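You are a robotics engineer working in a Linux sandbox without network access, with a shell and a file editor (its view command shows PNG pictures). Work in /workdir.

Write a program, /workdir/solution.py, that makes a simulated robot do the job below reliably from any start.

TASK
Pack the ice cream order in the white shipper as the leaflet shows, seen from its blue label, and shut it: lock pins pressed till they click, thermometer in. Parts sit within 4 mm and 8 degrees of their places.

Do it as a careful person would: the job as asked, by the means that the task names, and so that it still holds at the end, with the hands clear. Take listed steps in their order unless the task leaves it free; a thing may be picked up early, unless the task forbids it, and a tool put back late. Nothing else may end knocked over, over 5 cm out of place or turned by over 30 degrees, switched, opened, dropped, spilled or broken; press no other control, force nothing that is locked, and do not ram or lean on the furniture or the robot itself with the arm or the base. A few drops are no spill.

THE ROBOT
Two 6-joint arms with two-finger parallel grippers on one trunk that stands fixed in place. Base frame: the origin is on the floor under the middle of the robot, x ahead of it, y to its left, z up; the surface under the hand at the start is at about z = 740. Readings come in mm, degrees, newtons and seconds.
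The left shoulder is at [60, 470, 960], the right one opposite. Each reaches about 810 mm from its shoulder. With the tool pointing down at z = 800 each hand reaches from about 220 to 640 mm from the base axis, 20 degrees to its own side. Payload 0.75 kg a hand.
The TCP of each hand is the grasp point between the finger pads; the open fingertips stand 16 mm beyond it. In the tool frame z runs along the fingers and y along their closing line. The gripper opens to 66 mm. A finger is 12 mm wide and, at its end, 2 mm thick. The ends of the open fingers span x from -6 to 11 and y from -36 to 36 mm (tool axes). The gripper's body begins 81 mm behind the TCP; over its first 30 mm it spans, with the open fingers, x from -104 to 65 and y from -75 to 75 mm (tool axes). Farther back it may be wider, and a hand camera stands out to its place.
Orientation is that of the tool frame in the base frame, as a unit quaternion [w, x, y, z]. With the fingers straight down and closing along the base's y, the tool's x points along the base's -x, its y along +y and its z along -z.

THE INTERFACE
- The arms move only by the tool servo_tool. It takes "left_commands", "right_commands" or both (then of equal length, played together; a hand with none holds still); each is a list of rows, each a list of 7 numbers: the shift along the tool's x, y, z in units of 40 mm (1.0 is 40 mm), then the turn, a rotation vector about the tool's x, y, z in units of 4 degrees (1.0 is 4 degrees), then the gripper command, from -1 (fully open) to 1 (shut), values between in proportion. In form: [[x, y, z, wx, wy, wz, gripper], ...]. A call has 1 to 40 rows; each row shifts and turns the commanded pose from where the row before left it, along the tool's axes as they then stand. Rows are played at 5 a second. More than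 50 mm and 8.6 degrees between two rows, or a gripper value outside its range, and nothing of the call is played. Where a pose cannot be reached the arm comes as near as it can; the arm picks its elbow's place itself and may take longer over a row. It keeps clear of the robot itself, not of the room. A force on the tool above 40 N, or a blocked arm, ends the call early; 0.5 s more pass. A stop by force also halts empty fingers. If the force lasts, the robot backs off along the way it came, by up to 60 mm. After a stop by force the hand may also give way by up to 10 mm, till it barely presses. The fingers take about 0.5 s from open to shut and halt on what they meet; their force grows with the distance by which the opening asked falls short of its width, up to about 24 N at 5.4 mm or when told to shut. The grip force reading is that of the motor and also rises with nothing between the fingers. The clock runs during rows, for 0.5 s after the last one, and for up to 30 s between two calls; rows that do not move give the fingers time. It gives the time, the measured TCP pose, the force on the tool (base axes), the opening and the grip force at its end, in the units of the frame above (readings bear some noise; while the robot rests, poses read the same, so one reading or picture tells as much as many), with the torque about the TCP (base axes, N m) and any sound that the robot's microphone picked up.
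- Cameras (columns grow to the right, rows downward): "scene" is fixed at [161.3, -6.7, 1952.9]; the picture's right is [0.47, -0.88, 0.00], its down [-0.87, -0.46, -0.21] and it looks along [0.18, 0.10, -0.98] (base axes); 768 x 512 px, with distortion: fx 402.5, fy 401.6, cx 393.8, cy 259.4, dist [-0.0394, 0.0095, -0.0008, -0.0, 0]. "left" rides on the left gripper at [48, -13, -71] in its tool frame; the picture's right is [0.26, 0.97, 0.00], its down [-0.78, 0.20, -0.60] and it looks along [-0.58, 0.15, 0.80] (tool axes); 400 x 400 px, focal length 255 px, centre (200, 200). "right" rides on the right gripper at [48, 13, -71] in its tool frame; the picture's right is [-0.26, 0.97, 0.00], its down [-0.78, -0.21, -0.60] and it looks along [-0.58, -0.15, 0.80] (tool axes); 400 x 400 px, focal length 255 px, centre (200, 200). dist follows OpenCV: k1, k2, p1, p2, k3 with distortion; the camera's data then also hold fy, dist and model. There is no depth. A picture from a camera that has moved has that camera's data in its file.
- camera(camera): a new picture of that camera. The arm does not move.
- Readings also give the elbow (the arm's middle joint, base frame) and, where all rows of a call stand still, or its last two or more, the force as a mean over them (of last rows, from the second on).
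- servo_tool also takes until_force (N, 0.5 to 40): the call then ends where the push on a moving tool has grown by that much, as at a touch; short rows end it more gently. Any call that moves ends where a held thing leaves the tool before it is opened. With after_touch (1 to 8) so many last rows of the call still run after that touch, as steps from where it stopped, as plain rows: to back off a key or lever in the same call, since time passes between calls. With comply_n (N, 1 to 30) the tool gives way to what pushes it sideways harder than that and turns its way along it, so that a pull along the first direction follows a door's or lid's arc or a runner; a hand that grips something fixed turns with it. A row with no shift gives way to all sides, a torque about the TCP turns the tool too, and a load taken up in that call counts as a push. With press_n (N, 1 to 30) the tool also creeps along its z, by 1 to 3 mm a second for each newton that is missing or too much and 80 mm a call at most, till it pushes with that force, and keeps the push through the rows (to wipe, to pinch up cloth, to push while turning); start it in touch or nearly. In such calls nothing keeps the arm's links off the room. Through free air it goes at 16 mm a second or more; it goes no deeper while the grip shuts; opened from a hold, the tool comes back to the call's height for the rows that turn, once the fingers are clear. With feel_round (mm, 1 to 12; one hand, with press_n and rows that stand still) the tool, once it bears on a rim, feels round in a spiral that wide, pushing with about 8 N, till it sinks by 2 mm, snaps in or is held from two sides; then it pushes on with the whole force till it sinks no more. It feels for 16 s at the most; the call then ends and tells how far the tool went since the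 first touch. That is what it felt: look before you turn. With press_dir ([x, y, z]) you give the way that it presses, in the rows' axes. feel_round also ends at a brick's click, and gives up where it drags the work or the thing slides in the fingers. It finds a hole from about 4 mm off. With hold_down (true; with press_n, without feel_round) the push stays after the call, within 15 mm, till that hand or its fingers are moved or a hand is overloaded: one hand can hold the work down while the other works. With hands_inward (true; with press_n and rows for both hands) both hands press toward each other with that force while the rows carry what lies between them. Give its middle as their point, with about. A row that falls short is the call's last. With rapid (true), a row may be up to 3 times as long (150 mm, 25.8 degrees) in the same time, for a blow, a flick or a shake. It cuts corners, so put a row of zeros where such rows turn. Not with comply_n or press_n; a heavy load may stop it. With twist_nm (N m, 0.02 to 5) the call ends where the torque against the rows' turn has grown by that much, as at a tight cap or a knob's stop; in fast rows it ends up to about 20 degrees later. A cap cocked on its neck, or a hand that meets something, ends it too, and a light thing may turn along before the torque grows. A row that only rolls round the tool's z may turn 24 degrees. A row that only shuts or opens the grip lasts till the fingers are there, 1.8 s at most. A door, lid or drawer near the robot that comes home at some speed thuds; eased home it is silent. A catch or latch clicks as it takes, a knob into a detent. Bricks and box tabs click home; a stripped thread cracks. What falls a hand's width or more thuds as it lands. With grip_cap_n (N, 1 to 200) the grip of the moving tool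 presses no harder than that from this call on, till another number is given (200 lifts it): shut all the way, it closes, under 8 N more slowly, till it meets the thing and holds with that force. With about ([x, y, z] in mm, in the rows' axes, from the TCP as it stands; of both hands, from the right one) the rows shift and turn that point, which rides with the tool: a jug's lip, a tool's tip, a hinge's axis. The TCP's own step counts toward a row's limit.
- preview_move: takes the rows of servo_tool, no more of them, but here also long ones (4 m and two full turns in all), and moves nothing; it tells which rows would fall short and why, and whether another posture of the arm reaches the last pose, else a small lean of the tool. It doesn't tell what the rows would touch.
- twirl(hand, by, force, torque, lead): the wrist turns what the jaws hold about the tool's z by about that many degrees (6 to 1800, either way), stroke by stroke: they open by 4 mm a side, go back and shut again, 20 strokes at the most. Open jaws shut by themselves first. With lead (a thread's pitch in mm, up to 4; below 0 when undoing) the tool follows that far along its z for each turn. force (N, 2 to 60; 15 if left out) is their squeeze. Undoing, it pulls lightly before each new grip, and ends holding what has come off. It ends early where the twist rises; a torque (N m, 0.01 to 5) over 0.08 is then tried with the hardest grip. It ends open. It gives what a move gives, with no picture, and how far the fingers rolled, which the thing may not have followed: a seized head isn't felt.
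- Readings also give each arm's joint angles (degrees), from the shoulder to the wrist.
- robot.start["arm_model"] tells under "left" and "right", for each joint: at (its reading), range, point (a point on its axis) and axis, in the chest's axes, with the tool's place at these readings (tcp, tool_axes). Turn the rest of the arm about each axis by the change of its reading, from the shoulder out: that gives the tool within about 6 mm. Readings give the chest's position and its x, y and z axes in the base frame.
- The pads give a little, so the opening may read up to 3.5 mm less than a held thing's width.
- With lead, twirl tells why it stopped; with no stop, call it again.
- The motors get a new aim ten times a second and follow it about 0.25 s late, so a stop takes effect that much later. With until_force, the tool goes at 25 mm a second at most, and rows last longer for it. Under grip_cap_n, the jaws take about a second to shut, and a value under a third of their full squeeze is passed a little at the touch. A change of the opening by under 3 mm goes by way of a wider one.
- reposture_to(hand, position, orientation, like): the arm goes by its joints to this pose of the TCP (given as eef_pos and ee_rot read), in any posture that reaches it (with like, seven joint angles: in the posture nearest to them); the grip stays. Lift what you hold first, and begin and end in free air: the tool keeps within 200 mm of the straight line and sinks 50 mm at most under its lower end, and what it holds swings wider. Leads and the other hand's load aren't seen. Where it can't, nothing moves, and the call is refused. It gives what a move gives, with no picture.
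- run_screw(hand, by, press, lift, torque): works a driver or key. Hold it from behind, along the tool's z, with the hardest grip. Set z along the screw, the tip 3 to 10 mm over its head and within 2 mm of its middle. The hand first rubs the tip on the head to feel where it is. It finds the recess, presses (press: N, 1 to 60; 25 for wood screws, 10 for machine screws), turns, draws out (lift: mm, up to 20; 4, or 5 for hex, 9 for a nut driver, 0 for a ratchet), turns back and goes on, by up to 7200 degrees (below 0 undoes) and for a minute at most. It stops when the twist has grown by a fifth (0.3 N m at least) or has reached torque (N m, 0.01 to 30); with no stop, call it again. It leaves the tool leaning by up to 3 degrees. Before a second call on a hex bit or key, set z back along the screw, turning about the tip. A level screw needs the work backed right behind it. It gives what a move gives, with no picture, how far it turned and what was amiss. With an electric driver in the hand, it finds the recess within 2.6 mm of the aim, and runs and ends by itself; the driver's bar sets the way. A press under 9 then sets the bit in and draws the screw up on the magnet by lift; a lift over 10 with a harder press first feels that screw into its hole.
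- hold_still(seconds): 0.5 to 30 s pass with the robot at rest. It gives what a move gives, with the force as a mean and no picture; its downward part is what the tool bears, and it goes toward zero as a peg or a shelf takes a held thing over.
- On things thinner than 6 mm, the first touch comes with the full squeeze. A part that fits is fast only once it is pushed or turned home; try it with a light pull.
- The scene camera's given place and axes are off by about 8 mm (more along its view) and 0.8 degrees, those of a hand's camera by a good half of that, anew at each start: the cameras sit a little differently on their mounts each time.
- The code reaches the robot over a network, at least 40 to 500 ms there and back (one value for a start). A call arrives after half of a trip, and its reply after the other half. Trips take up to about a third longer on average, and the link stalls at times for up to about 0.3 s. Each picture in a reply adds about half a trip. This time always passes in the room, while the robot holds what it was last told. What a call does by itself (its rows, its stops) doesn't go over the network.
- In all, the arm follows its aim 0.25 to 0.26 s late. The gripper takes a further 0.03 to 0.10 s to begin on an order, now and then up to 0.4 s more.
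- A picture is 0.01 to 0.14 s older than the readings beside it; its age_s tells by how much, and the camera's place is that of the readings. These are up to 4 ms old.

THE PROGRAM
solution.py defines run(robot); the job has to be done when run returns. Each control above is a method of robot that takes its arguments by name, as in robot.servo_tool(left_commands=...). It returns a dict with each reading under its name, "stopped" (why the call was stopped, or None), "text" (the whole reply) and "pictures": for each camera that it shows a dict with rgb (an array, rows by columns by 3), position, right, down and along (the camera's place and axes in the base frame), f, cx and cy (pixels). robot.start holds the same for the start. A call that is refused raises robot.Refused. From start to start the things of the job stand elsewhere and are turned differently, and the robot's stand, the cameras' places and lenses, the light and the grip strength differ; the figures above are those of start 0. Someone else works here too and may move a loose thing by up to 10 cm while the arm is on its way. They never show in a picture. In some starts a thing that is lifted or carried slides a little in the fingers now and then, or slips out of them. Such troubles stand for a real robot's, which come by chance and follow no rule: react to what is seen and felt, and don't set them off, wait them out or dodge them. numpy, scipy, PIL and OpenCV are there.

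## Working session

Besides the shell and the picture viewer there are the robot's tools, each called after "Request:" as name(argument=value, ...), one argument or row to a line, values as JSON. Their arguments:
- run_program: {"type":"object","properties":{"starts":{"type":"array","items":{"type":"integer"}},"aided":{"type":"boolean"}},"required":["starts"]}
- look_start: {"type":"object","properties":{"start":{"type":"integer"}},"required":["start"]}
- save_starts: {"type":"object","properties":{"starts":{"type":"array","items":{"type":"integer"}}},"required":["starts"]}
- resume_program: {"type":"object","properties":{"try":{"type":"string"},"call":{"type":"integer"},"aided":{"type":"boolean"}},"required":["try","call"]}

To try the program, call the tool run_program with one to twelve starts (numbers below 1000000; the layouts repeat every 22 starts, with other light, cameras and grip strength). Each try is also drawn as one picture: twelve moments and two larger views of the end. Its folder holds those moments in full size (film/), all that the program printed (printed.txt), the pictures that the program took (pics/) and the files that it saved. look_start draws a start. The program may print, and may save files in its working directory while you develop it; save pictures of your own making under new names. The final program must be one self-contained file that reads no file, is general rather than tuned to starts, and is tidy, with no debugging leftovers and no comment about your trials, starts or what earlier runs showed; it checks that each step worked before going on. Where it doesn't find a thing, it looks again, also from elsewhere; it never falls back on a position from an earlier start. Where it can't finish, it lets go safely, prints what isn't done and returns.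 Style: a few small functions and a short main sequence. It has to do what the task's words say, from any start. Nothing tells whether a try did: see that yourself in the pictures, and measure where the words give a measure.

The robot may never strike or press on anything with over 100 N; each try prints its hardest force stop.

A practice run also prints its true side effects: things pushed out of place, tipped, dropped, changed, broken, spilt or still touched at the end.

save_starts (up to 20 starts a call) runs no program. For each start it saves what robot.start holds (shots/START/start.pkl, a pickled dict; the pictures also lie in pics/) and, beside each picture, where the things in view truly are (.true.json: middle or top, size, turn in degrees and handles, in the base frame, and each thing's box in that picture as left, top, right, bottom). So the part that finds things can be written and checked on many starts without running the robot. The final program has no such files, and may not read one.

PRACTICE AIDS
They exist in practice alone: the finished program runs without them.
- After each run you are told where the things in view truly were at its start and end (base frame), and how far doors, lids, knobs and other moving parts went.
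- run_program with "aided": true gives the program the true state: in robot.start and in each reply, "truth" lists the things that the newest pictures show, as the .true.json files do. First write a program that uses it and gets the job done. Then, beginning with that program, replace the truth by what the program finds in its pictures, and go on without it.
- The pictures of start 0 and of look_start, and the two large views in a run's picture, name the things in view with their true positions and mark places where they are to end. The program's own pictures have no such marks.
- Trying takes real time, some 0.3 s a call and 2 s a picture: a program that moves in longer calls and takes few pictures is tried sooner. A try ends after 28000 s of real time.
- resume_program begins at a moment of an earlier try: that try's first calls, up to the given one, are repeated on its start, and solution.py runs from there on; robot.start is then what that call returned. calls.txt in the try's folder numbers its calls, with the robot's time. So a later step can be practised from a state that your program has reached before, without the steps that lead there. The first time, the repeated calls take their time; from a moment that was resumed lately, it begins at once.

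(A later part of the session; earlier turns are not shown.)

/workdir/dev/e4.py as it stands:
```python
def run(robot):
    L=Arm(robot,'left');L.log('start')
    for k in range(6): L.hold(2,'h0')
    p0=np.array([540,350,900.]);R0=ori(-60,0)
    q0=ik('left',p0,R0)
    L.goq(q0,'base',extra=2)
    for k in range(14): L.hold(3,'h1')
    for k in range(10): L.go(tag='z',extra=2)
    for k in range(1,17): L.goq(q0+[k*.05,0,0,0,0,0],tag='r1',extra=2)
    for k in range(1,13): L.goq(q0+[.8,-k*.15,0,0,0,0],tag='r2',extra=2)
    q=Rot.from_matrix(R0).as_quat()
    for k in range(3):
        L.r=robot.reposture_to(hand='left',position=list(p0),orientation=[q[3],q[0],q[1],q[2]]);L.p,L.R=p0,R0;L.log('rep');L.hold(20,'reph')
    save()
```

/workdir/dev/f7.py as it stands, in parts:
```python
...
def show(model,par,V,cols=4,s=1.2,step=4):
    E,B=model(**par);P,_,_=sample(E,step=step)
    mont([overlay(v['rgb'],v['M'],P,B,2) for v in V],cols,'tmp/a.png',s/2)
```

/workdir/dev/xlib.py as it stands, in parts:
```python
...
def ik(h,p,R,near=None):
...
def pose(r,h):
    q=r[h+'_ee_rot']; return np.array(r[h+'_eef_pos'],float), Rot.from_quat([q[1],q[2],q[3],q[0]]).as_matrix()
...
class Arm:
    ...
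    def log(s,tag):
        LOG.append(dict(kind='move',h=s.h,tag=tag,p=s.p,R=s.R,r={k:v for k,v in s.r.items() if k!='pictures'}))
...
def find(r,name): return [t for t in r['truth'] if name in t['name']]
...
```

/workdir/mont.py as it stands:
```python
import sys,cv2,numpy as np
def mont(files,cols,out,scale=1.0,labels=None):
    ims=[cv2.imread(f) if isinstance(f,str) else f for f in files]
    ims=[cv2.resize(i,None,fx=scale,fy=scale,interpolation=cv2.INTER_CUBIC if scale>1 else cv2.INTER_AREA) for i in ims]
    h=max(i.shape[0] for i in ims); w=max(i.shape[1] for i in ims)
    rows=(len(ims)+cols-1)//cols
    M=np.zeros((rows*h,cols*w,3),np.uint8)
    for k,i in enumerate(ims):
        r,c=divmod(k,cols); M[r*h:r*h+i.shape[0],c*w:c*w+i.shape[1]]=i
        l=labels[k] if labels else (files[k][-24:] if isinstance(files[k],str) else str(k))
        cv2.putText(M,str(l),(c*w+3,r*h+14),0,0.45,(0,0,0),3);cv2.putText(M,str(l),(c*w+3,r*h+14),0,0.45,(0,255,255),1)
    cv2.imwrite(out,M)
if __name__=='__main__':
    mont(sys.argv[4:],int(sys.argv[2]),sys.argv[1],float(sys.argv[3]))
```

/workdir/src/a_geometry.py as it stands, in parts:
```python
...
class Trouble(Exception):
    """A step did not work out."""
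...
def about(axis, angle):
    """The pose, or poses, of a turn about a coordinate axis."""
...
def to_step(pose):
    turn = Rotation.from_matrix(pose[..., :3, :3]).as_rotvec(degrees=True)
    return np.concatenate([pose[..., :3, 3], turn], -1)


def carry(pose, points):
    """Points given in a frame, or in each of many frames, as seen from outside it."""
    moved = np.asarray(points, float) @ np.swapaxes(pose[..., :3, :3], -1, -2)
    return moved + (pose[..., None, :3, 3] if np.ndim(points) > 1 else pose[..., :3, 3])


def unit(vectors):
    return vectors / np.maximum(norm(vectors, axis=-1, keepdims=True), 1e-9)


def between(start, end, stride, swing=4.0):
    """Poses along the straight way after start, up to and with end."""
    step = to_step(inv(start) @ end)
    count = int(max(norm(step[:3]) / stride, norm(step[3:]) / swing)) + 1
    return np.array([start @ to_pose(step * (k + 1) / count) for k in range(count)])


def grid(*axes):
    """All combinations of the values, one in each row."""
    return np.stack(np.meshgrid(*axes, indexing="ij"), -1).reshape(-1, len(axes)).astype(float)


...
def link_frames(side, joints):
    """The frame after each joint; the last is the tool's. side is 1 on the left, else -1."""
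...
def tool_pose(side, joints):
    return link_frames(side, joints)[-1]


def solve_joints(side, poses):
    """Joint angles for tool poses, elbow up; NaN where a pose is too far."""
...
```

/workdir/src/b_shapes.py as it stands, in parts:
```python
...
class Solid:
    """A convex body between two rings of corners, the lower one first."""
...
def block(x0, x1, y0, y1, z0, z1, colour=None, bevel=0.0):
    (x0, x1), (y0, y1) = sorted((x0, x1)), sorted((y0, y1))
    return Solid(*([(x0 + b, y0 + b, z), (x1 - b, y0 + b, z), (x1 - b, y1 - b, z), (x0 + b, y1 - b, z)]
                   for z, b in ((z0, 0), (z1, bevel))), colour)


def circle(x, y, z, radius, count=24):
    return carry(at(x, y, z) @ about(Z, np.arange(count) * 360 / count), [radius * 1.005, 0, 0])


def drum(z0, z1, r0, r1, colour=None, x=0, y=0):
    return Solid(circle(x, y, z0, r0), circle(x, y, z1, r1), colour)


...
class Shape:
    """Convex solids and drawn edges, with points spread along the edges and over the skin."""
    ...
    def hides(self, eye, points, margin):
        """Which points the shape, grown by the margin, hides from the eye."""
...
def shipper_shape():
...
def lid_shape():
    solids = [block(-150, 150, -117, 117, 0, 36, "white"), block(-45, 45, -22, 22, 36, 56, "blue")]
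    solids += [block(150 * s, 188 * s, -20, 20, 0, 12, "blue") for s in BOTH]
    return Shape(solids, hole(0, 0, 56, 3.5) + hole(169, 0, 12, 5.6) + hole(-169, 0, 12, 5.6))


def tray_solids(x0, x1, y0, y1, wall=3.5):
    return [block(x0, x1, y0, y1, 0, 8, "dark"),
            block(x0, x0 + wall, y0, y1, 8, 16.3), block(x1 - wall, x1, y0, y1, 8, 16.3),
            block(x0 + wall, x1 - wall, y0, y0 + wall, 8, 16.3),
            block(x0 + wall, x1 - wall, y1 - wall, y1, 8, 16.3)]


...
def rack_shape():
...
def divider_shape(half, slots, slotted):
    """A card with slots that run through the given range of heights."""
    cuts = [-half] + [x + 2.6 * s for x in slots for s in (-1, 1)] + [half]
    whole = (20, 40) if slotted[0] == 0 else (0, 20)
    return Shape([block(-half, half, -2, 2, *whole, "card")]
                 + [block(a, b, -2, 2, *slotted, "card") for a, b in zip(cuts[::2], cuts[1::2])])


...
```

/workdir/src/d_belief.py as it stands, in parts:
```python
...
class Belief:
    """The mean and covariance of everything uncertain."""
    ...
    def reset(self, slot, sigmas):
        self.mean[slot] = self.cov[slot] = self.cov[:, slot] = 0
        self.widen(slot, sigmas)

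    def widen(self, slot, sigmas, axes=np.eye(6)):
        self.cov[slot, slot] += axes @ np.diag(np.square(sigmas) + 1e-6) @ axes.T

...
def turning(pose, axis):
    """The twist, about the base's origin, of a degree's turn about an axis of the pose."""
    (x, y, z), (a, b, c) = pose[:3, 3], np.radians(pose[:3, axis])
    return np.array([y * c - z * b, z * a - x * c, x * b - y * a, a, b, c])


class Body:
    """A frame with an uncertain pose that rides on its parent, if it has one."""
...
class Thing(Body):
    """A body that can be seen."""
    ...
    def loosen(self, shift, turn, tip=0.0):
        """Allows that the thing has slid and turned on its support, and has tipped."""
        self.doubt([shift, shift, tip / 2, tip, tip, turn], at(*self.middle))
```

```bash
cd /workdir; cat > dev/t.py <<'E'
exec(open('/workdir/dev/xlib.py').read())
for run in('008_start8','008_start15','008_start17','005_start7','005_start10'):
  L=pickle.load(open(f'runs/{run}/log.pkl','rb'))
  for h in('left','right'):
    M=[e for e in L if e['kind']=='move' and e['h']==h and e['tag']!='grip']
    if len(M)<15: continue
    q=np.array([ik(h,*pose(e['r'],h)) for e in M]);c=np.array([ik(h,e['p'],e['R']) for e in M]);d=np.diff(c,axis=0);l=(c-q)[1:];q=q[1:]
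    s=lambda a:np.sin(np.radians(a));g3=s(q[:,1]+q[:,2])+.3*s(q[:,1]+q[:,2]+q[:,4]);g2=s(q[:,1]+11)*1.5+g3
    out=[]
    for j,g in enumerate((g2*0,g2,g3,g2*0,g2*0,g2*0)):
        ok=abs(d[:,j])>3;sg=np.sign(d[:,j]);A=np.c_[np.ones(len(g)),sg]
        if j in(1,2): A=np.c_[A,g-g.mean(),sg*(g-g.mean())]
        x=np.linalg.lstsq(A[ok],l[ok,j],rcond=None)[0];out.append(f'{x}{(A@x-l[:,j])[ok].std():.2f}')
    print(h[0],*out)
E
python dev/t.py
```

```text
l [0.01 0.1 ]0.20 [-0.44  0.93 -0.63  0.24]0.24 [-0.18  0.43 -0.2   0.3 ]0.24 [-0.64 -0.04]0.53 [-0.06  0.21]0.21 [0.19 0.29]0.48
r [0.1  0.09]0.18 [ 0.03  1.17 -0.85 -0.36]0.19 [-0.06  0.32 -0.06  0.43]0.41 [-0.2   0.14]0.46 [-0.12  0.25]0.32 [0.11 0.18]0.57
l [0.01 0.11]0.22 [-0.47  1.05 -0.79  0.06]0.22 [-0.01  0.36 -0.37 -0.01]0.25 [-0.43  0.12]0.45 [-0.04  0.23]0.26 [0.22 0.12]0.40
r [-0.03  0.09]0.14 [-0.25  1.09 -0.62 -0.03]0.19 [ 0.01  0.45  2.79 -1.9 ]0.40 [-0.44 -0.  ]0.48 [-0.28  0.23]0.25 [ 0.19 -0.01]0.36
l [0.09 0.07]0.30 [-0.33  1.02 -0.66  0.29]0.25 [-0.27  0.37 -0.03  0.74]0.31 [-0.63  0.15]0.54 [0.05 0.22]0.25 [0.39 0.18]0.58
r [0.03 0.07]0.24 [ 0.    1.19 -1.04 -0.4 ]0.28 [ 0.19  0.21  0.87 -0.5 ]0.46 [-0.18 -0.02]0.40 [-0.24  0.17]0.25 [0.27 0.05]0.49
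l [0.04 0.15]0.20 [-0.54  0.99 -0.71  0.37]0.25 [ 0.03  0.34 -0.93  0.6 ]0.29 [-0.13  0.11]0.32 [-0.08  0.23]0.26 [0.06 0.25]0.28
l [0.21 0.08]0.26 [-0.4   1.   -0.53  0.19]0.26 [-0.23  0.43 -1.75  0.1 ]0.32 [-0.53  0.14]0.26 [-0.07  0.23]0.26 [0.29 0.25]0.34
```

```bash
cd /workdir; df -h . | tail -1; cat > src/e_vision.py <<'E'
# ---------------------------------------------------------------- seeing

COLOURS = {  # hue, leeway of hue, least and most saturation, least and most brightness
    "white": (0, 999, -1, 0.2, 0.45, 2), "dark": (0, 999, -1, 0.3, -1, 0.55),
    "blue": (218, 14, 0.35, 2, 0.1, 2), "ice": (200, 12, 0.3, 2, 0.2, 2),
    "card": (30, 9, 0.45, 2, 0.1, 2), "pink": (340, 17, 0.18, 0.68, 0.25, 2),
    "brown": (16, 9, 0.35, 2, 0.08, 0.75), "green": (100, 30, 0.25, 2, 0.1, 2),
    "red": (0, 9, 0.55, 2, 0.2, 2)}
WAYS = 8


def within(values, low, high, soft):
    return np.clip(np.minimum(values - low, high - values) / soft + 0.5, 0, 1)


class View:
    """A picture freed of distortion, with maps of its edges and colours and of what the arms cover."""

    def __init__(self, picture, camera, screens):
        f = picture["f"]
        self.lens = np.array([[f, 0, picture["cx"] - 0.5], [0, picture.get("fy", f), picture["cy"] - 0.5], [0, 0, 1]])
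        rgb = np.ascontiguousarray(picture["rgb"], np.float32)
        if "dist" in picture:
            rgb = cv2.undistort(rgb, self.lens, np.array(picture["dist"], float))
        self.image, self.size = cv2.GaussianBlur(rgb, (0, 0), 0.6), np.array(rgb.shape[1::-1])
        self.camera, self.pose, self.matches, self._cues = camera, camera.pose, {}, {}
        covered = np.pad(np.zeros(self.size[::-1] - 2, np.uint8), 1, constant_values=1)
        for shape, pose in screens:
            self.paint(covered, shape, pose)
        self.clear = cv2.dilate(covered, np.ones((7, 7), np.uint8)) == 0

    def project(self, points):
        seen = carry(inv(self.pose), points) @ self.lens.T
        return seen[..., :2] / np.maximum(seen[..., 2:], 1e-3)

    def paint(self, canvas, shape, pose):
        """Fills the shape's silhouette."""
        for solid in shape.solids:
            corners = carry(inv(self.pose) @ pose, solid.corners)
            front, back = corners[corners[:, Z] >= 3], corners[corners[:, Z] < 3]
            cuts = [a + (b - a) * (a[Z] - 3) / (a[Z] - b[Z]) for a in front for b in back]
            if len(front):
                spots = self.project(carry(self.pose, np.vstack([front, *cuts])))
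                cv2.fillConvexPoly(canvas, cv2.convexHull(spots.round().astype(np.int32)), 1)

    def pixels(self, spots):
        u, v = np.moveaxis(np.clip(spots + 0.5, 0, self.size - 1).astype(np.int32), -1, 0)
        return v, u

    def cues(self, reach):
        """Maps that tell whether an edge of each direction, or each colour, is within reach."""
        if reach not in self._cues:
            if reach < 0:
                self._cues[reach] = np.array([*self._edge_maps(), *self._colour_maps()]) * self.clear
            else:
                disc = cv2.getStructuringElement(cv2.MORPH_ELLIPSE, (2 * reach + 1,) * 2)
                self._cues[reach] = np.array([cv2.GaussianBlur(cv2.dilate(layer, disc), (0, 0), reach / 2 + 0.6)
                                              for layer in self.cues(-1)])
                self._cues[reach][:WAYS] -= self._cues[reach][:WAYS].mean(0) * 0.4
        return self._cues[reach]

    def _edge_maps(self):
        gx, gy = (cv2.Sobel(self.image, -1, *way) / 8 for way in ((1, 0), (0, 1)))
        xx, xy, yy = (np.einsum("ijk,ijk->ij", a, b) for a, b in ((gx, gx), (gx, gy), (gy, gy)))
        for angle in np.arange(WAYS) * np.pi / WAYS:
            c, s = float(np.cos(angle)), float(np.sin(angle))
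            share = (c * c * xx + 2 * c * s * xy + s * s * yy) / (xx + yy + 12)
            yield share * share * share

    def _colour_maps(self):
        hue, saturation, value = cv2.split(cv2.cvtColor(self.image / 255, cv2.COLOR_RGB2HSV))
        for middle, leeway, s0, s1, v0, v1 in COLOURS.values():
            off = abs(hue - middle)
            yield (within(np.minimum(off, 360 - off), -99, leeway, 5)
                   * within(saturation, s0, s1, 0.1) * within(value, v0, v1, 0.1))

    def rate(self, spots, marks, reach):
        """How well the marks would suit the picture at these spots, or at each set of spots."""
        return self.cues(reach)[(marks.layers, *self.pixels(spots))] @ marks.weights

    def nearest_edges(self, spots, normals, reach):
        """The way along each normal to the likeliest edge, and how distinct that is."""
        steps = np.arange(-reach - 1.5, reach + 1.6, 0.5)
        probes = spots[:, None] + normals[:, None] * steps[:, None]
        aside = normals[:, None, ::-1] * [1.5, -1.5]
        profile = sum(cv2.remap(self.image, (probes + k * aside).astype(np.float32), None, cv2.INTER_LINEAR,
                                borderMode=cv2.BORDER_REPLICATE) for k in (-1, 0, 1)) / 3
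        rise = norm(profile[:, 2:] - profile[:, :-2], axis=2)
        before, here, after, steps = rise[:, :-2], rise[:, 1:-1], rise[:, 2:], steps[2:-2]
        merit = ((here > before) & (here >= after) & (here > 3.5)) * np.sqrt(np.minimum(here, 40))
        best = np.arange(len(spots)), (merit * np.exp(-np.square(steps / reach))).argmax(1)
        before, here, after = before[best], here[best], after[best]
        fine = np.clip(0.25 * (before - after) / np.minimum(before - 2 * here + after, -1e-6), -0.5, 0.5)
        return steps[best[1]] + fine, (merit[best] > 0) * np.minimum(here / 20, 1)


class Marks:
    """Points of a shape that a view should show: first points on edges, then coloured ones."""

    def __init__(self, view, shape, pose, screens=None, most=400):
        eye = carry(inv(pose), view.pose[:3, 3])
        facing = ((eye - shape.points)[:, None] * shape.sides).sum(2) > 0
        edge = np.flatnonzero(np.where(shape.sharp, facing.any(1), facing[:, 0] != facing[:, 1]))
        points = carry(pose, shape.points[edge])
        along = view.project(points + shape.tangents[edge] @ pose[:3, :3].T) - view.project(points)
        need = shape.ranks[edge] / np.minimum(norm(along, axis=1) * shape.lengths[edge] / 3 + 1e-9, 1)
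        keep = np.argsort(need)[:(need < 1).sum()]
        keep = keep[self._shown(view, shape, pose, shape.points[edge[keep]], screens)][:most]
        self.count, self.normals = len(keep), unit(along[keep])[:, ::-1] * [1, -1]
        skin = np.flatnonzero((((eye - shape.skin) * shape.skin_normals).sum(1) > 0) & (shape.skin_colours != ""))
        skin = skin[self._shown(view, shape, pose, shape.skin[skin], screens)]
        patches = [skin[shape.skin_colours[skin] == colour][:20] for colour in COLOURS]
        sizes = np.array([len(patch) for patch in patches])
        ways = np.round(np.arctan2(*self.normals.T[::-1]) / np.pi * WAYS).astype(int) % WAYS
        self.points = np.vstack([shape.points[edge[keep]], shape.skin[np.concatenate(patches)]])
        self.layers = np.r_[ways, np.repeat(WAYS + np.arange(len(COLOURS)), sizes)]
        self.weights = 1 / np.r_[[self.count] * self.count, np.repeat(sizes, sizes) * (sizes > 0).sum()]

    @staticmethod
    def _shown(view, shape, pose, points, screens):
        shown = np.ones(len(points), bool)
        if screens is not None:
            shown = view.clear[view.pixels(view.project(carry(pose, points)))]
        for screen, place, margin in [(shape, pose, -0.15)] + [(*other, 0.4) for other in screens or ()]:
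            if shown.any():
                back = inv(place)
                shown[shown] = ~screen.hides(carry(back, view.pose[:3, 3]), carry(back @ pose, points[shown]), margin)
        return shown


def pixel_slopes(view, points):
    """How the points' pixels move with each entry of a twist."""
    seen = carry(inv(view.pose), points)
    slopes = (np.eye(2, 3) - (seen[:, :2] / seen[:, 2:])[..., None] * [0, 0, 1]) @ view.pose[:3, :3].T
    slopes *= view.lens[0, 0] / seen[:, Z, None, None]
    return np.concatenate([slopes, np.cross(points[:, None], slopes)], 2)


def likeliest_change(view, marks, spots, slopes):
    """Searches, from coarse to fine, the change (in sigmas) that lays the marks on the picture."""
    _, sizes, ways = np.linalg.svd(slopes.reshape(2 * len(spots), -1), full_matrices=False)
    sizes /= np.sqrt(len(spots))
    if sizes[0] < 0.6:
        return np.zeros(slopes.shape[-1])
    ways, sizes = ways[sizes > 0.2], sizes[sizes > 0.2]
    moves = (slopes @ ways.T).reshape(-1, len(sizes)).T
    reaches = [reach for reach in (5, 2) if sizes[0] > reach] + [0, 0]
    count = int(np.clip(4 * np.prod(np.maximum(1, 5 * sizes / (reaches[0] + 2))), 300, 20000))
    tries = RANDOM.normal(0, 1.3, (count, len(sizes)))
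    for reach in reaches:
        scores = view.rate(spots + (tries @ moves).reshape(len(tries), -1, 2), marks, reach)
        best = tries[np.argsort(0.004 * np.square(tries).sum(1) - scores)[:30]]
        jitter = RANDOM.normal(0, np.minimum(0.7, (reach + 1) / 2 / sizes), (20 + 10 * reach, *best.shape))
        tries = np.vstack([best, *(best + jitter)])
    return best[0] @ ways


def fit(view, thing, screens, least):
    """Lays the thing's edges on the picture and, if enough of them match, learns from that.

    Gives the share of the edges that match, or None if too little of the thing is in view.
    """
    belief, prior = thing.belief, thing.belief.mean

    def assume(mean):
        belief.mean = mean
        view.pose = view.camera.pose
        return thing.pose

    marks = Marks(view, thing.shape, assume(prior), screens, 120)
    if marks.count < 12:
        return None
    twists = thing.twists() - view.camera.twists()
    root = belief.root(np.flatnonzero(abs(twists).sum(0) > 1e-6))
    twists = twists @ root
    points = carry(thing.pose, marks.points)
    change = likeliest_change(view, marks, view.project(points), pixel_slopes(view, points) @ twists)
    marks = Marks(view, thing.shape, assume(prior + root @ change), screens)
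    share = None
    for reach in (3, 2, 1.5, 1.5) * (marks.count >= 12):
        points = carry(assume(prior + root @ change), marks.points[:marks.count])
        offsets, distinct = view.nearest_edges(view.project(points), marks.normals, reach)
        slopes = np.einsum("ij,ijk->ik", marks.normals, pixel_slopes(view, points)) @ twists
        wanted = offsets + slopes @ change
        for _ in range(4):
            weights = distinct / (1 + np.square((wanted - slopes @ change) * 3 / reach))
            sureness = np.eye(len(change)) + slopes.T * weights @ slopes
            change = np.linalg.solve(sureness, slopes.T @ (weights * wanted))
        share = np.mean((abs(wanted - slopes @ change) < 0.9) & (distinct > 0))
    if share is not None and share >= least:
        belief.cov += root @ (inv(sureness) - np.eye(len(change))) @ root.T
        prior = prior + root @ change
    assume(prior)
    return share


def rate_poses(views, shape, poses, reach):
    """How well a shape suits the pictures at each of many similar poses."""
    total, seen = np.zeros(len(poses)), np.zeros(len(poses))
    typical = poses[len(poses) // 2]
    for view in views:
        if view.clear[view.pixels(view.project(carry(poses, shape.middle)))].any():
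            marks = Marks(view, shape, typical, most=50 if reach else 120)
            spots = view.project(carry(poses, marks.points))
            total += view.rate(spots, marks, reach) / marks.weights.sum()
            seen += view.clear[view.pixels(spots[:, ::4])].mean(1)
    return total / (seen + 0.5)


def hunt(views, shape, groups):
    """The best few poses, best first, as (rating, pose), refined from groups of similar poses."""
    def best_of(poses, reach):
        ratings = rate_poses(views, shape, poses, reach)
        return ratings.max(), poses[ratings.argmax()]

    def nearby(pose, stride):
        x, y, yaw = RANDOM.normal(0, stride, (3, 300))
        middle = at(*carry(pose, shape.middle))
        return at(x, y) @ middle @ about(Z, yaw * 50 / shape.radius) @ inv(middle) @ pose

    finds = [best_of(poses, 5) for poses in groups if len(poses)]
    for reach, stride, count in ((2, 3 + shape.radius / 25, 40), (0, 3, 12), (0, 1, 6)):
        finds.sort(key=lambda find: -find[0])
        finds = [best_of(nearby(pose, stride), reach) for _, pose in finds[:count]]
    return sorted(finds, key=lambda find: -find[0])


E
cat > src/c_kinds.py <<'E'
# ---------------------------------------------------------------- kinds of things

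@dataclass
class Grasp:
    """The tool's pose in a thing's frame, the width held, the opening to come with, and a cost."""
    pose: np.ndarray
    width: float
    opening: float
    cost: float


def grasps(spot, beyond, width, opening, pitches, rolls=(0,), yaws=(0,), cost=0.0):
    """Grasps from above whose fingertips reach a little beyond a spot, at several leans."""
    return [Grasp(at(*spot) @ about(Z, yaw) @ about(X, roll) @ about(Y, 180 - pitch)
                  @ at(*[0, 0, beyond] - FINGERTIP), width, opening, cost + (pitch / 25) ** 2 + (roll / 3) ** 2)
            for pitch in pitches for roll in rolls for yaw in yaws]


@dataclass
class Kind:
    """spins are the turns that leave it the same; stances are the ways it can rest on a surface."""
    shape: Shape
    spins: tuple = (0,)
    grasps: list = field(default_factory=list)
    stances: tuple = (np.eye(4),)


ROUND = tuple(range(0, 360, 15))
LEANS = (-50, -40, -30, -20, -10, 0, 10, 20, 30, 40, 45, 50)


def cup_kind(colour):
    return Kind(Shape([drum(0, 44, 22.5, 26, colour), drum(44, 52, 27, 27, colour)]), ROUND,
                grasps((0, 0, 46), 8, 54, 66, LEANS), (np.eye(4), at(-26, 0, 22.4) @ about(Y, 84.2)))


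def divider_kind(half, slots, slotted, holds):
    return Kind(divider_shape(half, slots, slotted), (0, 180),
                [grasp for x in holds for grasp in grasps((x, 0, 30), 8, 4, 24, LEANS[3:10])])


SHIPPER = Kind(shipper_shape(), grasps=[
    grasp for s in BOTH for grasp in grasps((0, 108 * s, 72), 10, 18, 44, LEANS[4:9], yaws=(0, 180))
    + grasps((141 * s, 48, 72), 10, 18, 44, LEANS[4:9], yaws=(90, 270), cost=1)
    + grasps((141 * s, -48, 72), 10, 18, 44, LEANS[4:9], yaws=(90, 270), cost=1)])
LID = Kind(lid_shape(), (0, 180), grasps((0, 0, 47), 6, 44, 66, LEANS[3:9]))
RACK, TRAY = Kind(rack_shape()), Kind(Shape(tray_solids(-166.5, 166.5, -111.7, 111.7)))
LONG = divider_kind(104, (-33, 33), (20, 40), (0,))
SHORT = divider_kind(71, (0,), (0, 20), (-26,))
CUPS = {"strawberry": cup_kind("pink"), "chocolate": cup_kind("brown"), "pistachio": cup_kind("green")}
BRICK = Kind(Shape([block(-75, 75, -9, 9, 0, 82, "ice")]), (0, 180),
             grasps((0, 0, 72), 7, 18, 40, LEANS[3:], rolls=(-8, -4, 0, 4, 8)))
PIN = Kind(Shape([drum(0, 26, 3.6, 3.6, "red"), drum(26, 47, 10, 10, "red")]), ROUND,
           grasps((0, 0, 37), 6, 20, 44, LEANS),
           (np.eye(4), at(-30, 0, 10) @ about(Y, 90), at(z=47) @ about(Y, 180)))
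THERMOMETER = Kind(Shape([drum(0, 45, 2.5, 2.5), drum(45, 59.5, 19, 19)]), ROUND,
                   grasps((0, 0, 52), 4, 38, 60, LEANS),
                   (at(-45, 0, 19) @ about(Y, 90), at(z=59.5) @ about(Y, 180)))


E
cat > src/f_arm.py <<'E'
# ---------------------------------------------------------------- moving an arm

FRICTION = np.array([0.15, 0.95, 0.38, 0.12, 0.22, 0.22])
PLAY = np.full(6, 0.04)
OPEN = 66.0


def camera_pose(position, right, down, along):
    u, _, v = np.linalg.svd(np.transpose([right, down, along]))
    pose = at(*position)
    pose[:3, :3] = u @ v
    return pose


class Arm:
    """An arm whose joints stand off their readings and trail their commands."""

    def __init__(self, robot, belief, name, side):
        self.robot, self.belief, self.name, self.side = robot, belief, name, side
        self.offset, self.play = belief.add([1.3, 0.4, 0.4, 3, 1.3, 2.5]), belief.add(PLAY)
        mount = camera_pose((48, -13 * side, -71), (0.257 * side, 0.9664, 0),
                            (-0.7754, 0.206 * side, -0.597), (-0.5768, 0.1535 * side, 0.8023))
        self.camera = Body(belief, self, mount, (4, 4, 8, 0.35, 0.35, 0.35))
        self.fingers = {s: Thing(belief, "finger", Kind(FINGERS[s])) for s in BOTH}
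        self.bias, self.friction = np.zeros(6), FRICTION.copy()
        self.command = self.held = self.grasp = None
        self.opening, self.angles = OPEN, np.zeros(6)
        self.read(robot.start)

    def read(self, reply):
        """Takes in a reply's readings; the tool's pose gives the joint angles more finely than they read."""
        w, x, y, z = reply[self.name + "_ee_rot"]
        read = at(*reply[self.name + "_eef_pos"])
        read[:3, :3] = Rotation.from_quat([x, y, z, w]).as_matrix()
        angles = np.delete(np.array(reply[self.name + "_joint angles"], float), 2)
        errors = to_step(inv(read) @ tool_pose(self.side, angles + 0.01 * np.eye(7, 6)))
        slopes = (errors[:6] - errors[6]) / 0.01
        angles -= np.linalg.solve(slopes @ slopes.T + 2 * np.eye(6), slopes @ errors[6])
        travel = abs(angles - self.angles).max()
        if travel > 0.06:
            self.belief.reset(self.play, PLAY)
            self.belief.widen(self.offset, np.full(6, 0.002 * np.sqrt(travel)))
        self.angles, self.width = angles, reply[self.name + "_grip_width"]

    @property
    def error(self):
        return self.belief.mean[self.offset] + self.belief.mean[self.play]

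    @property
    def joints(self):
        return self.angles + self.error

    @property
    def pose(self):
        return tool_pose(self.side, self.joints)

    def twists(self):
        twists = np.zeros((6, len(self.belief.mean)))
        frames = zip(link_frames(self.side, self.joints), JOINT_AXES)
        twists[:, self.offset] = twists[:, self.play] = np.transpose(
            [turning(frame, axis) * (-self.side if axis == Z else 1) for frame, axis in frames])
        return twists

    def parts(self):
        """The shapes of the arm with their poses, the two fingers first."""
        frames = link_frames(self.side, self.joints)
        return ([(FINGERS[s], frames[-1] @ at(y=s * self.width / 2)) for s in BOTH] + [(PALM, frames[-1])]
                + [(shape, frames[k]) for k, shape in LINKS.items()])

    def sag(self, angles):
        """How far the command must lead the joints to bear the arm's weight."""
        lever = 1.5 * np.sin(np.radians(angles[1] + 11)) + np.sin(np.radians(angles[1] + angles[2]))
        return self.bias + [0, -0.55 * lever, -0.3, 0, 0, 0]

    def take_command(self):
        """Gives the arm a command that is known exactly, where it stands."""
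        self.command = tool_pose(self.side, self.angles + self.sag(self.angles))
        x, y, z, w = Rotation.from_matrix(self.command[:3, :3]).as_quat().tolist()
        self.read(self.robot.reposture_to(hand=self.name, position=self.command[:3, 3].tolist(),
                                          orientation=[w, x, y, z]))

    def send(self, commands):
        """Plays commanded poses, one for each row."""
        rows = []
        for command in commands:
            for pose in between(self.command, command, 48, 8.3):
                step = to_step(inv(self.command) @ pose) / [40, 40, 40, 4, 4, 4]
                rows.append([*step.tolist(), float(1 - 2 * self.opening / OPEN)])
                self.command = pose
        for first in range(0, len(rows), 40):
            reply = self.robot.servo_tool(**{self.name + "_commands": rows[first:first + 40]})
            self.read(reply)
            if reply["stopped"] or "out of reach" in reply["text"]:
                self.command = tool_pose(self.side, self.angles)
                raise Trouble(f"the {self.name} arm stopped early: {reply['stopped'] or 'out of reach'}")
        return reply

    def follow(self, path, learn=True):
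        """Goes through true joint angles, leading each joint by its friction, and rests without a lead."""
        start, stand, ways, commands = self.angles, self.angles, np.zeros(6), []
        for angles in np.asarray(path) - self.error:
            moves = abs(angles - stand) > 0.045
            ways, stand = np.where(moves, np.sign(angles - stand), ways), np.where(moves, angles, stand)
            commands.append(angles + self.sag(angles) + ways * self.friction)
        reply = self.send(tool_pose(self.side, commands + [commands[-1]] * 2 + [angles + self.sag(angles)]))
        short = (angles - self.angles) * ways
        if learn:
            far = abs(angles - start).max() > 8
            self.bias += np.clip(short, -0.5, 0.5) * ways * (0.5 if far else 0.3)
            self.friction = np.clip(self.friction + short * (0.1 if far else 0.3), FRICTION / 2, FRICTION * 2)
        return reply

    def swing(self, *stations):
        """Goes fast by the joints through the given joint angles."""
        self.follow(np.vstack([joint_way(self.side, a, b) for a, b in zip((self.joints, *stations), stations)]))

    def slide(self, pose, stride=12.0, learn=True):
        """Goes straight to a true pose."""
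        path = solve_joints(self.side, between(self.pose, pose, stride))
        if np.isnan(path).any():
            raise Trouble(f"the {self.name} arm does not reach that far")
        return self.follow(path, learn)

    def settle(self, pose, leeway=0.5, stride=12.0):
        """Goes straight to a true pose and corrects till it is there."""
        for _ in range(4):
            self.slide(pose, stride)
            if norm((self.pose - pose)[:3, 3] * [1, 1, 0.4]) < leeway:
                break

    def grip(self, opening):
        self.opening = float(np.clip(opening, 0, OPEN))
        return self.send([self.command] * 2)


def joint_way(side, start, end):
    """Joint angles from start to end, a row's length apart."""
    poses = tool_pose(side, np.linspace(start, end, 9))
    steps = to_step(inv(poses[:-1]) @ poses[1:])
    rows = 8 * max(norm(steps[:, :3], axis=1).max() / 34, norm(steps[:, 3:], axis=1).max() / 7.5)
    return np.linspace(start, end, int(rows) + 2)[1:]


E
cat > dev/load.py <<'E'
import glob,sys,pickle,time,json,os
sys.path.insert(0,'/workdir')
from mont import mont
for _f in sorted(glob.glob('/workdir/src/*.py')): exec(compile(open(_f).read(),_f,'exec'))
np.set_printoptions(precision=2,suppress=True,linewidth=170)
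def draw(view,items,s=2,screens=()):
    im=cv2.resize(np.clip(view.image[:,:,::-1],0,255).astype(np.uint8),None,fx=s,fy=s,interpolation=cv2.INTER_CUBIC)
    c,_=cv2.findContours(cv2.resize(view.clear.astype(np.uint8),None,fx=s,fy=s),cv2.RETR_LIST,cv2.CHAIN_APPROX_NONE);cv2.drawContours(im,c,-1,(0,255,255),1)
    for k,(shape,pose,*col) in enumerate(items):
        m=Marks(view,shape,pose,[(a[0],a[1]) for j,a in enumerate(items) if j!=k],2000)
        for u in view.project(carry(pose,m.points[:m.count])): cv2.circle(im,tuple(np.round(((u+.5)*s-.5)*16).astype(int)),12,col[0] if col else (0,0,255),-1,cv2.LINE_AA,4)
    return im
E
cat > dev/t.py <<'E'
exec(open('/workdir/dev/load.py').read())
def joined(base,parts):
    return Shape(base.solids+[Solid(*np.split(carry(p,s.corners),2),s.colour) for sh,p in parts for s in sh.solids])
FR=joined(RACK.shape,zip((LONG.shape,SHORT.shape,SHORT.shape),RACK_SLOTS));FT=joined(TRAY.shape,[(BRICK.shape,p) for p in TRAY_SLOTS])
ims=[]
for run in('008_start8','008_start15','008_start17'):
    e=[e for e in pickle.load(open(f'runs/{run}/log.pkl','rb')) if e['kind']=='pic'][0];p=e['pic']
    B=Belief();cam=Body(B,None,camera_pose(p['position'],p['right'],p['down'],p['along']),(8,8,15,.8,.8,.8))
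    v=View(p,cam,[]);items=[]
    for nm,sh,top in(('insul',SHIPPER.shape,180),('lid',LID.shape,180),('long',FR,360),('brick',FT,360)):
        t=time.time()
        G=(at(*(grid(np.arange(0,300,15)+x,np.arange(0,300,15)+y).T),TABLE)@about(Z,yaw) for x in(200,500) for y in range(-750,750,300) for yaw in range(0,top,12))
        F=hunt([v],sh,G);tr=[t for t in e['truth'] if nm in t['name']][0]
        th=Thing(B,nm,Kind(sh));th.put(F[0][1]);th.loosen(20,3);r=fit(v,th,[],.3)
        print(nm,np.array([f[0] for f in F]),to_step(F[0][1])[[0,1,5]],to_step(th.pose)[[0,1,5]],tr['centre'],tr['yaw'],r,round(time.time()-t,1));items.append(th)
    ims.append(draw(v,[(t.shape,t.pose) for t in items],1))
mont(ims,3,'tmp/a.png',.85)
E
python dev/t.py
```

```text
/dev/vda        252G  2.3G   79G   3% /
insul [0.44 0.39 0.33 0.28 0.27 0.26] [584.33 227.23  94.86] [588.96 222.83  94.14] [597.0, 223.0, 788.0] -86.0 0.8 1.3
lid [0.51 0.51 0.4  0.39 0.35 0.34] [521.57 593.57 169.52] [518.93 586.11 169.92] [530.0, 592.0, 768.0] -10.0 0.9213483146067416 0.7
long [0. 0. 0. 0. 0. 0.] [ 272.58 -748.41  111.21] [ 272.58 -748.41  111.21] [406.0, 240.0, 768.0] -90.0 None 2.2
brick [0.41 0.41 0.39 0.38 0.37 0.37] [ 508.46 -120.66    1.03] [ 509.11 -114.16    0.03] [599.0, -40.0, 789.0] 0.0 0.725 1.6
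insul [0.43 0.31 0.29 0.27 0.25 0.25] [709.45 203.38   1.26] [699.16 204.52   1.42] [697.0, 211.0, 788.0] 2.0 0.8675 1.3
lid [0.51 0.49 0.35 0.33 0.32 0.3 ] [534.63 617.71  -2.96] [534.06 614.58  -3.32] [529.0, 620.0, 768.0] -3.0 0.9099378881987578 0.7
long [0.43 0.43 0.   0.   0.   0.  ] [386.5  213.71 -90.55] [386.81 215.54 -90.5 ] [406.0, 240.0, 768.0] -90.0 0.835 1.7
brick [0.45 0.45 0.43 0.37 0.   0.  ] [ 510.99 -119.96   -1.86] [ 514.13 -116.69   -1.21] [599.0, -40.0, 789.0] 0.0 0.62 1.5
insul [0.43 0.39 0.29 0.29 0.29 0.28] [539.15 240.76  92.37] [531.91 249.95  91.7 ] [531.0, 264.0, 788.0] -87.0 0.7925 1.2
lid [0.51 0.51 0.5  0.48 0.37 0.36] [481.11 649.16  88.94] [476.65 647.74  88.77] [474.0, 662.0, 768.0] -90.0 0.9380804953560371 0.7
long [0.47 0.46 0.39 0.38 0.32 0.29] [333.   255.89 -90.56] [331.12 257.77 -90.8 ] [356.0, 290.0, 768.0] -90.0 0.8425 2.6
brick [0.43 0.4  0.38 0.35 0.34 0.34] [456.4  -82.34   0.15] [456.58 -77.5   -0.65] [549.0, 10.0, 789.0] 0.0 0.7425 1.4
```

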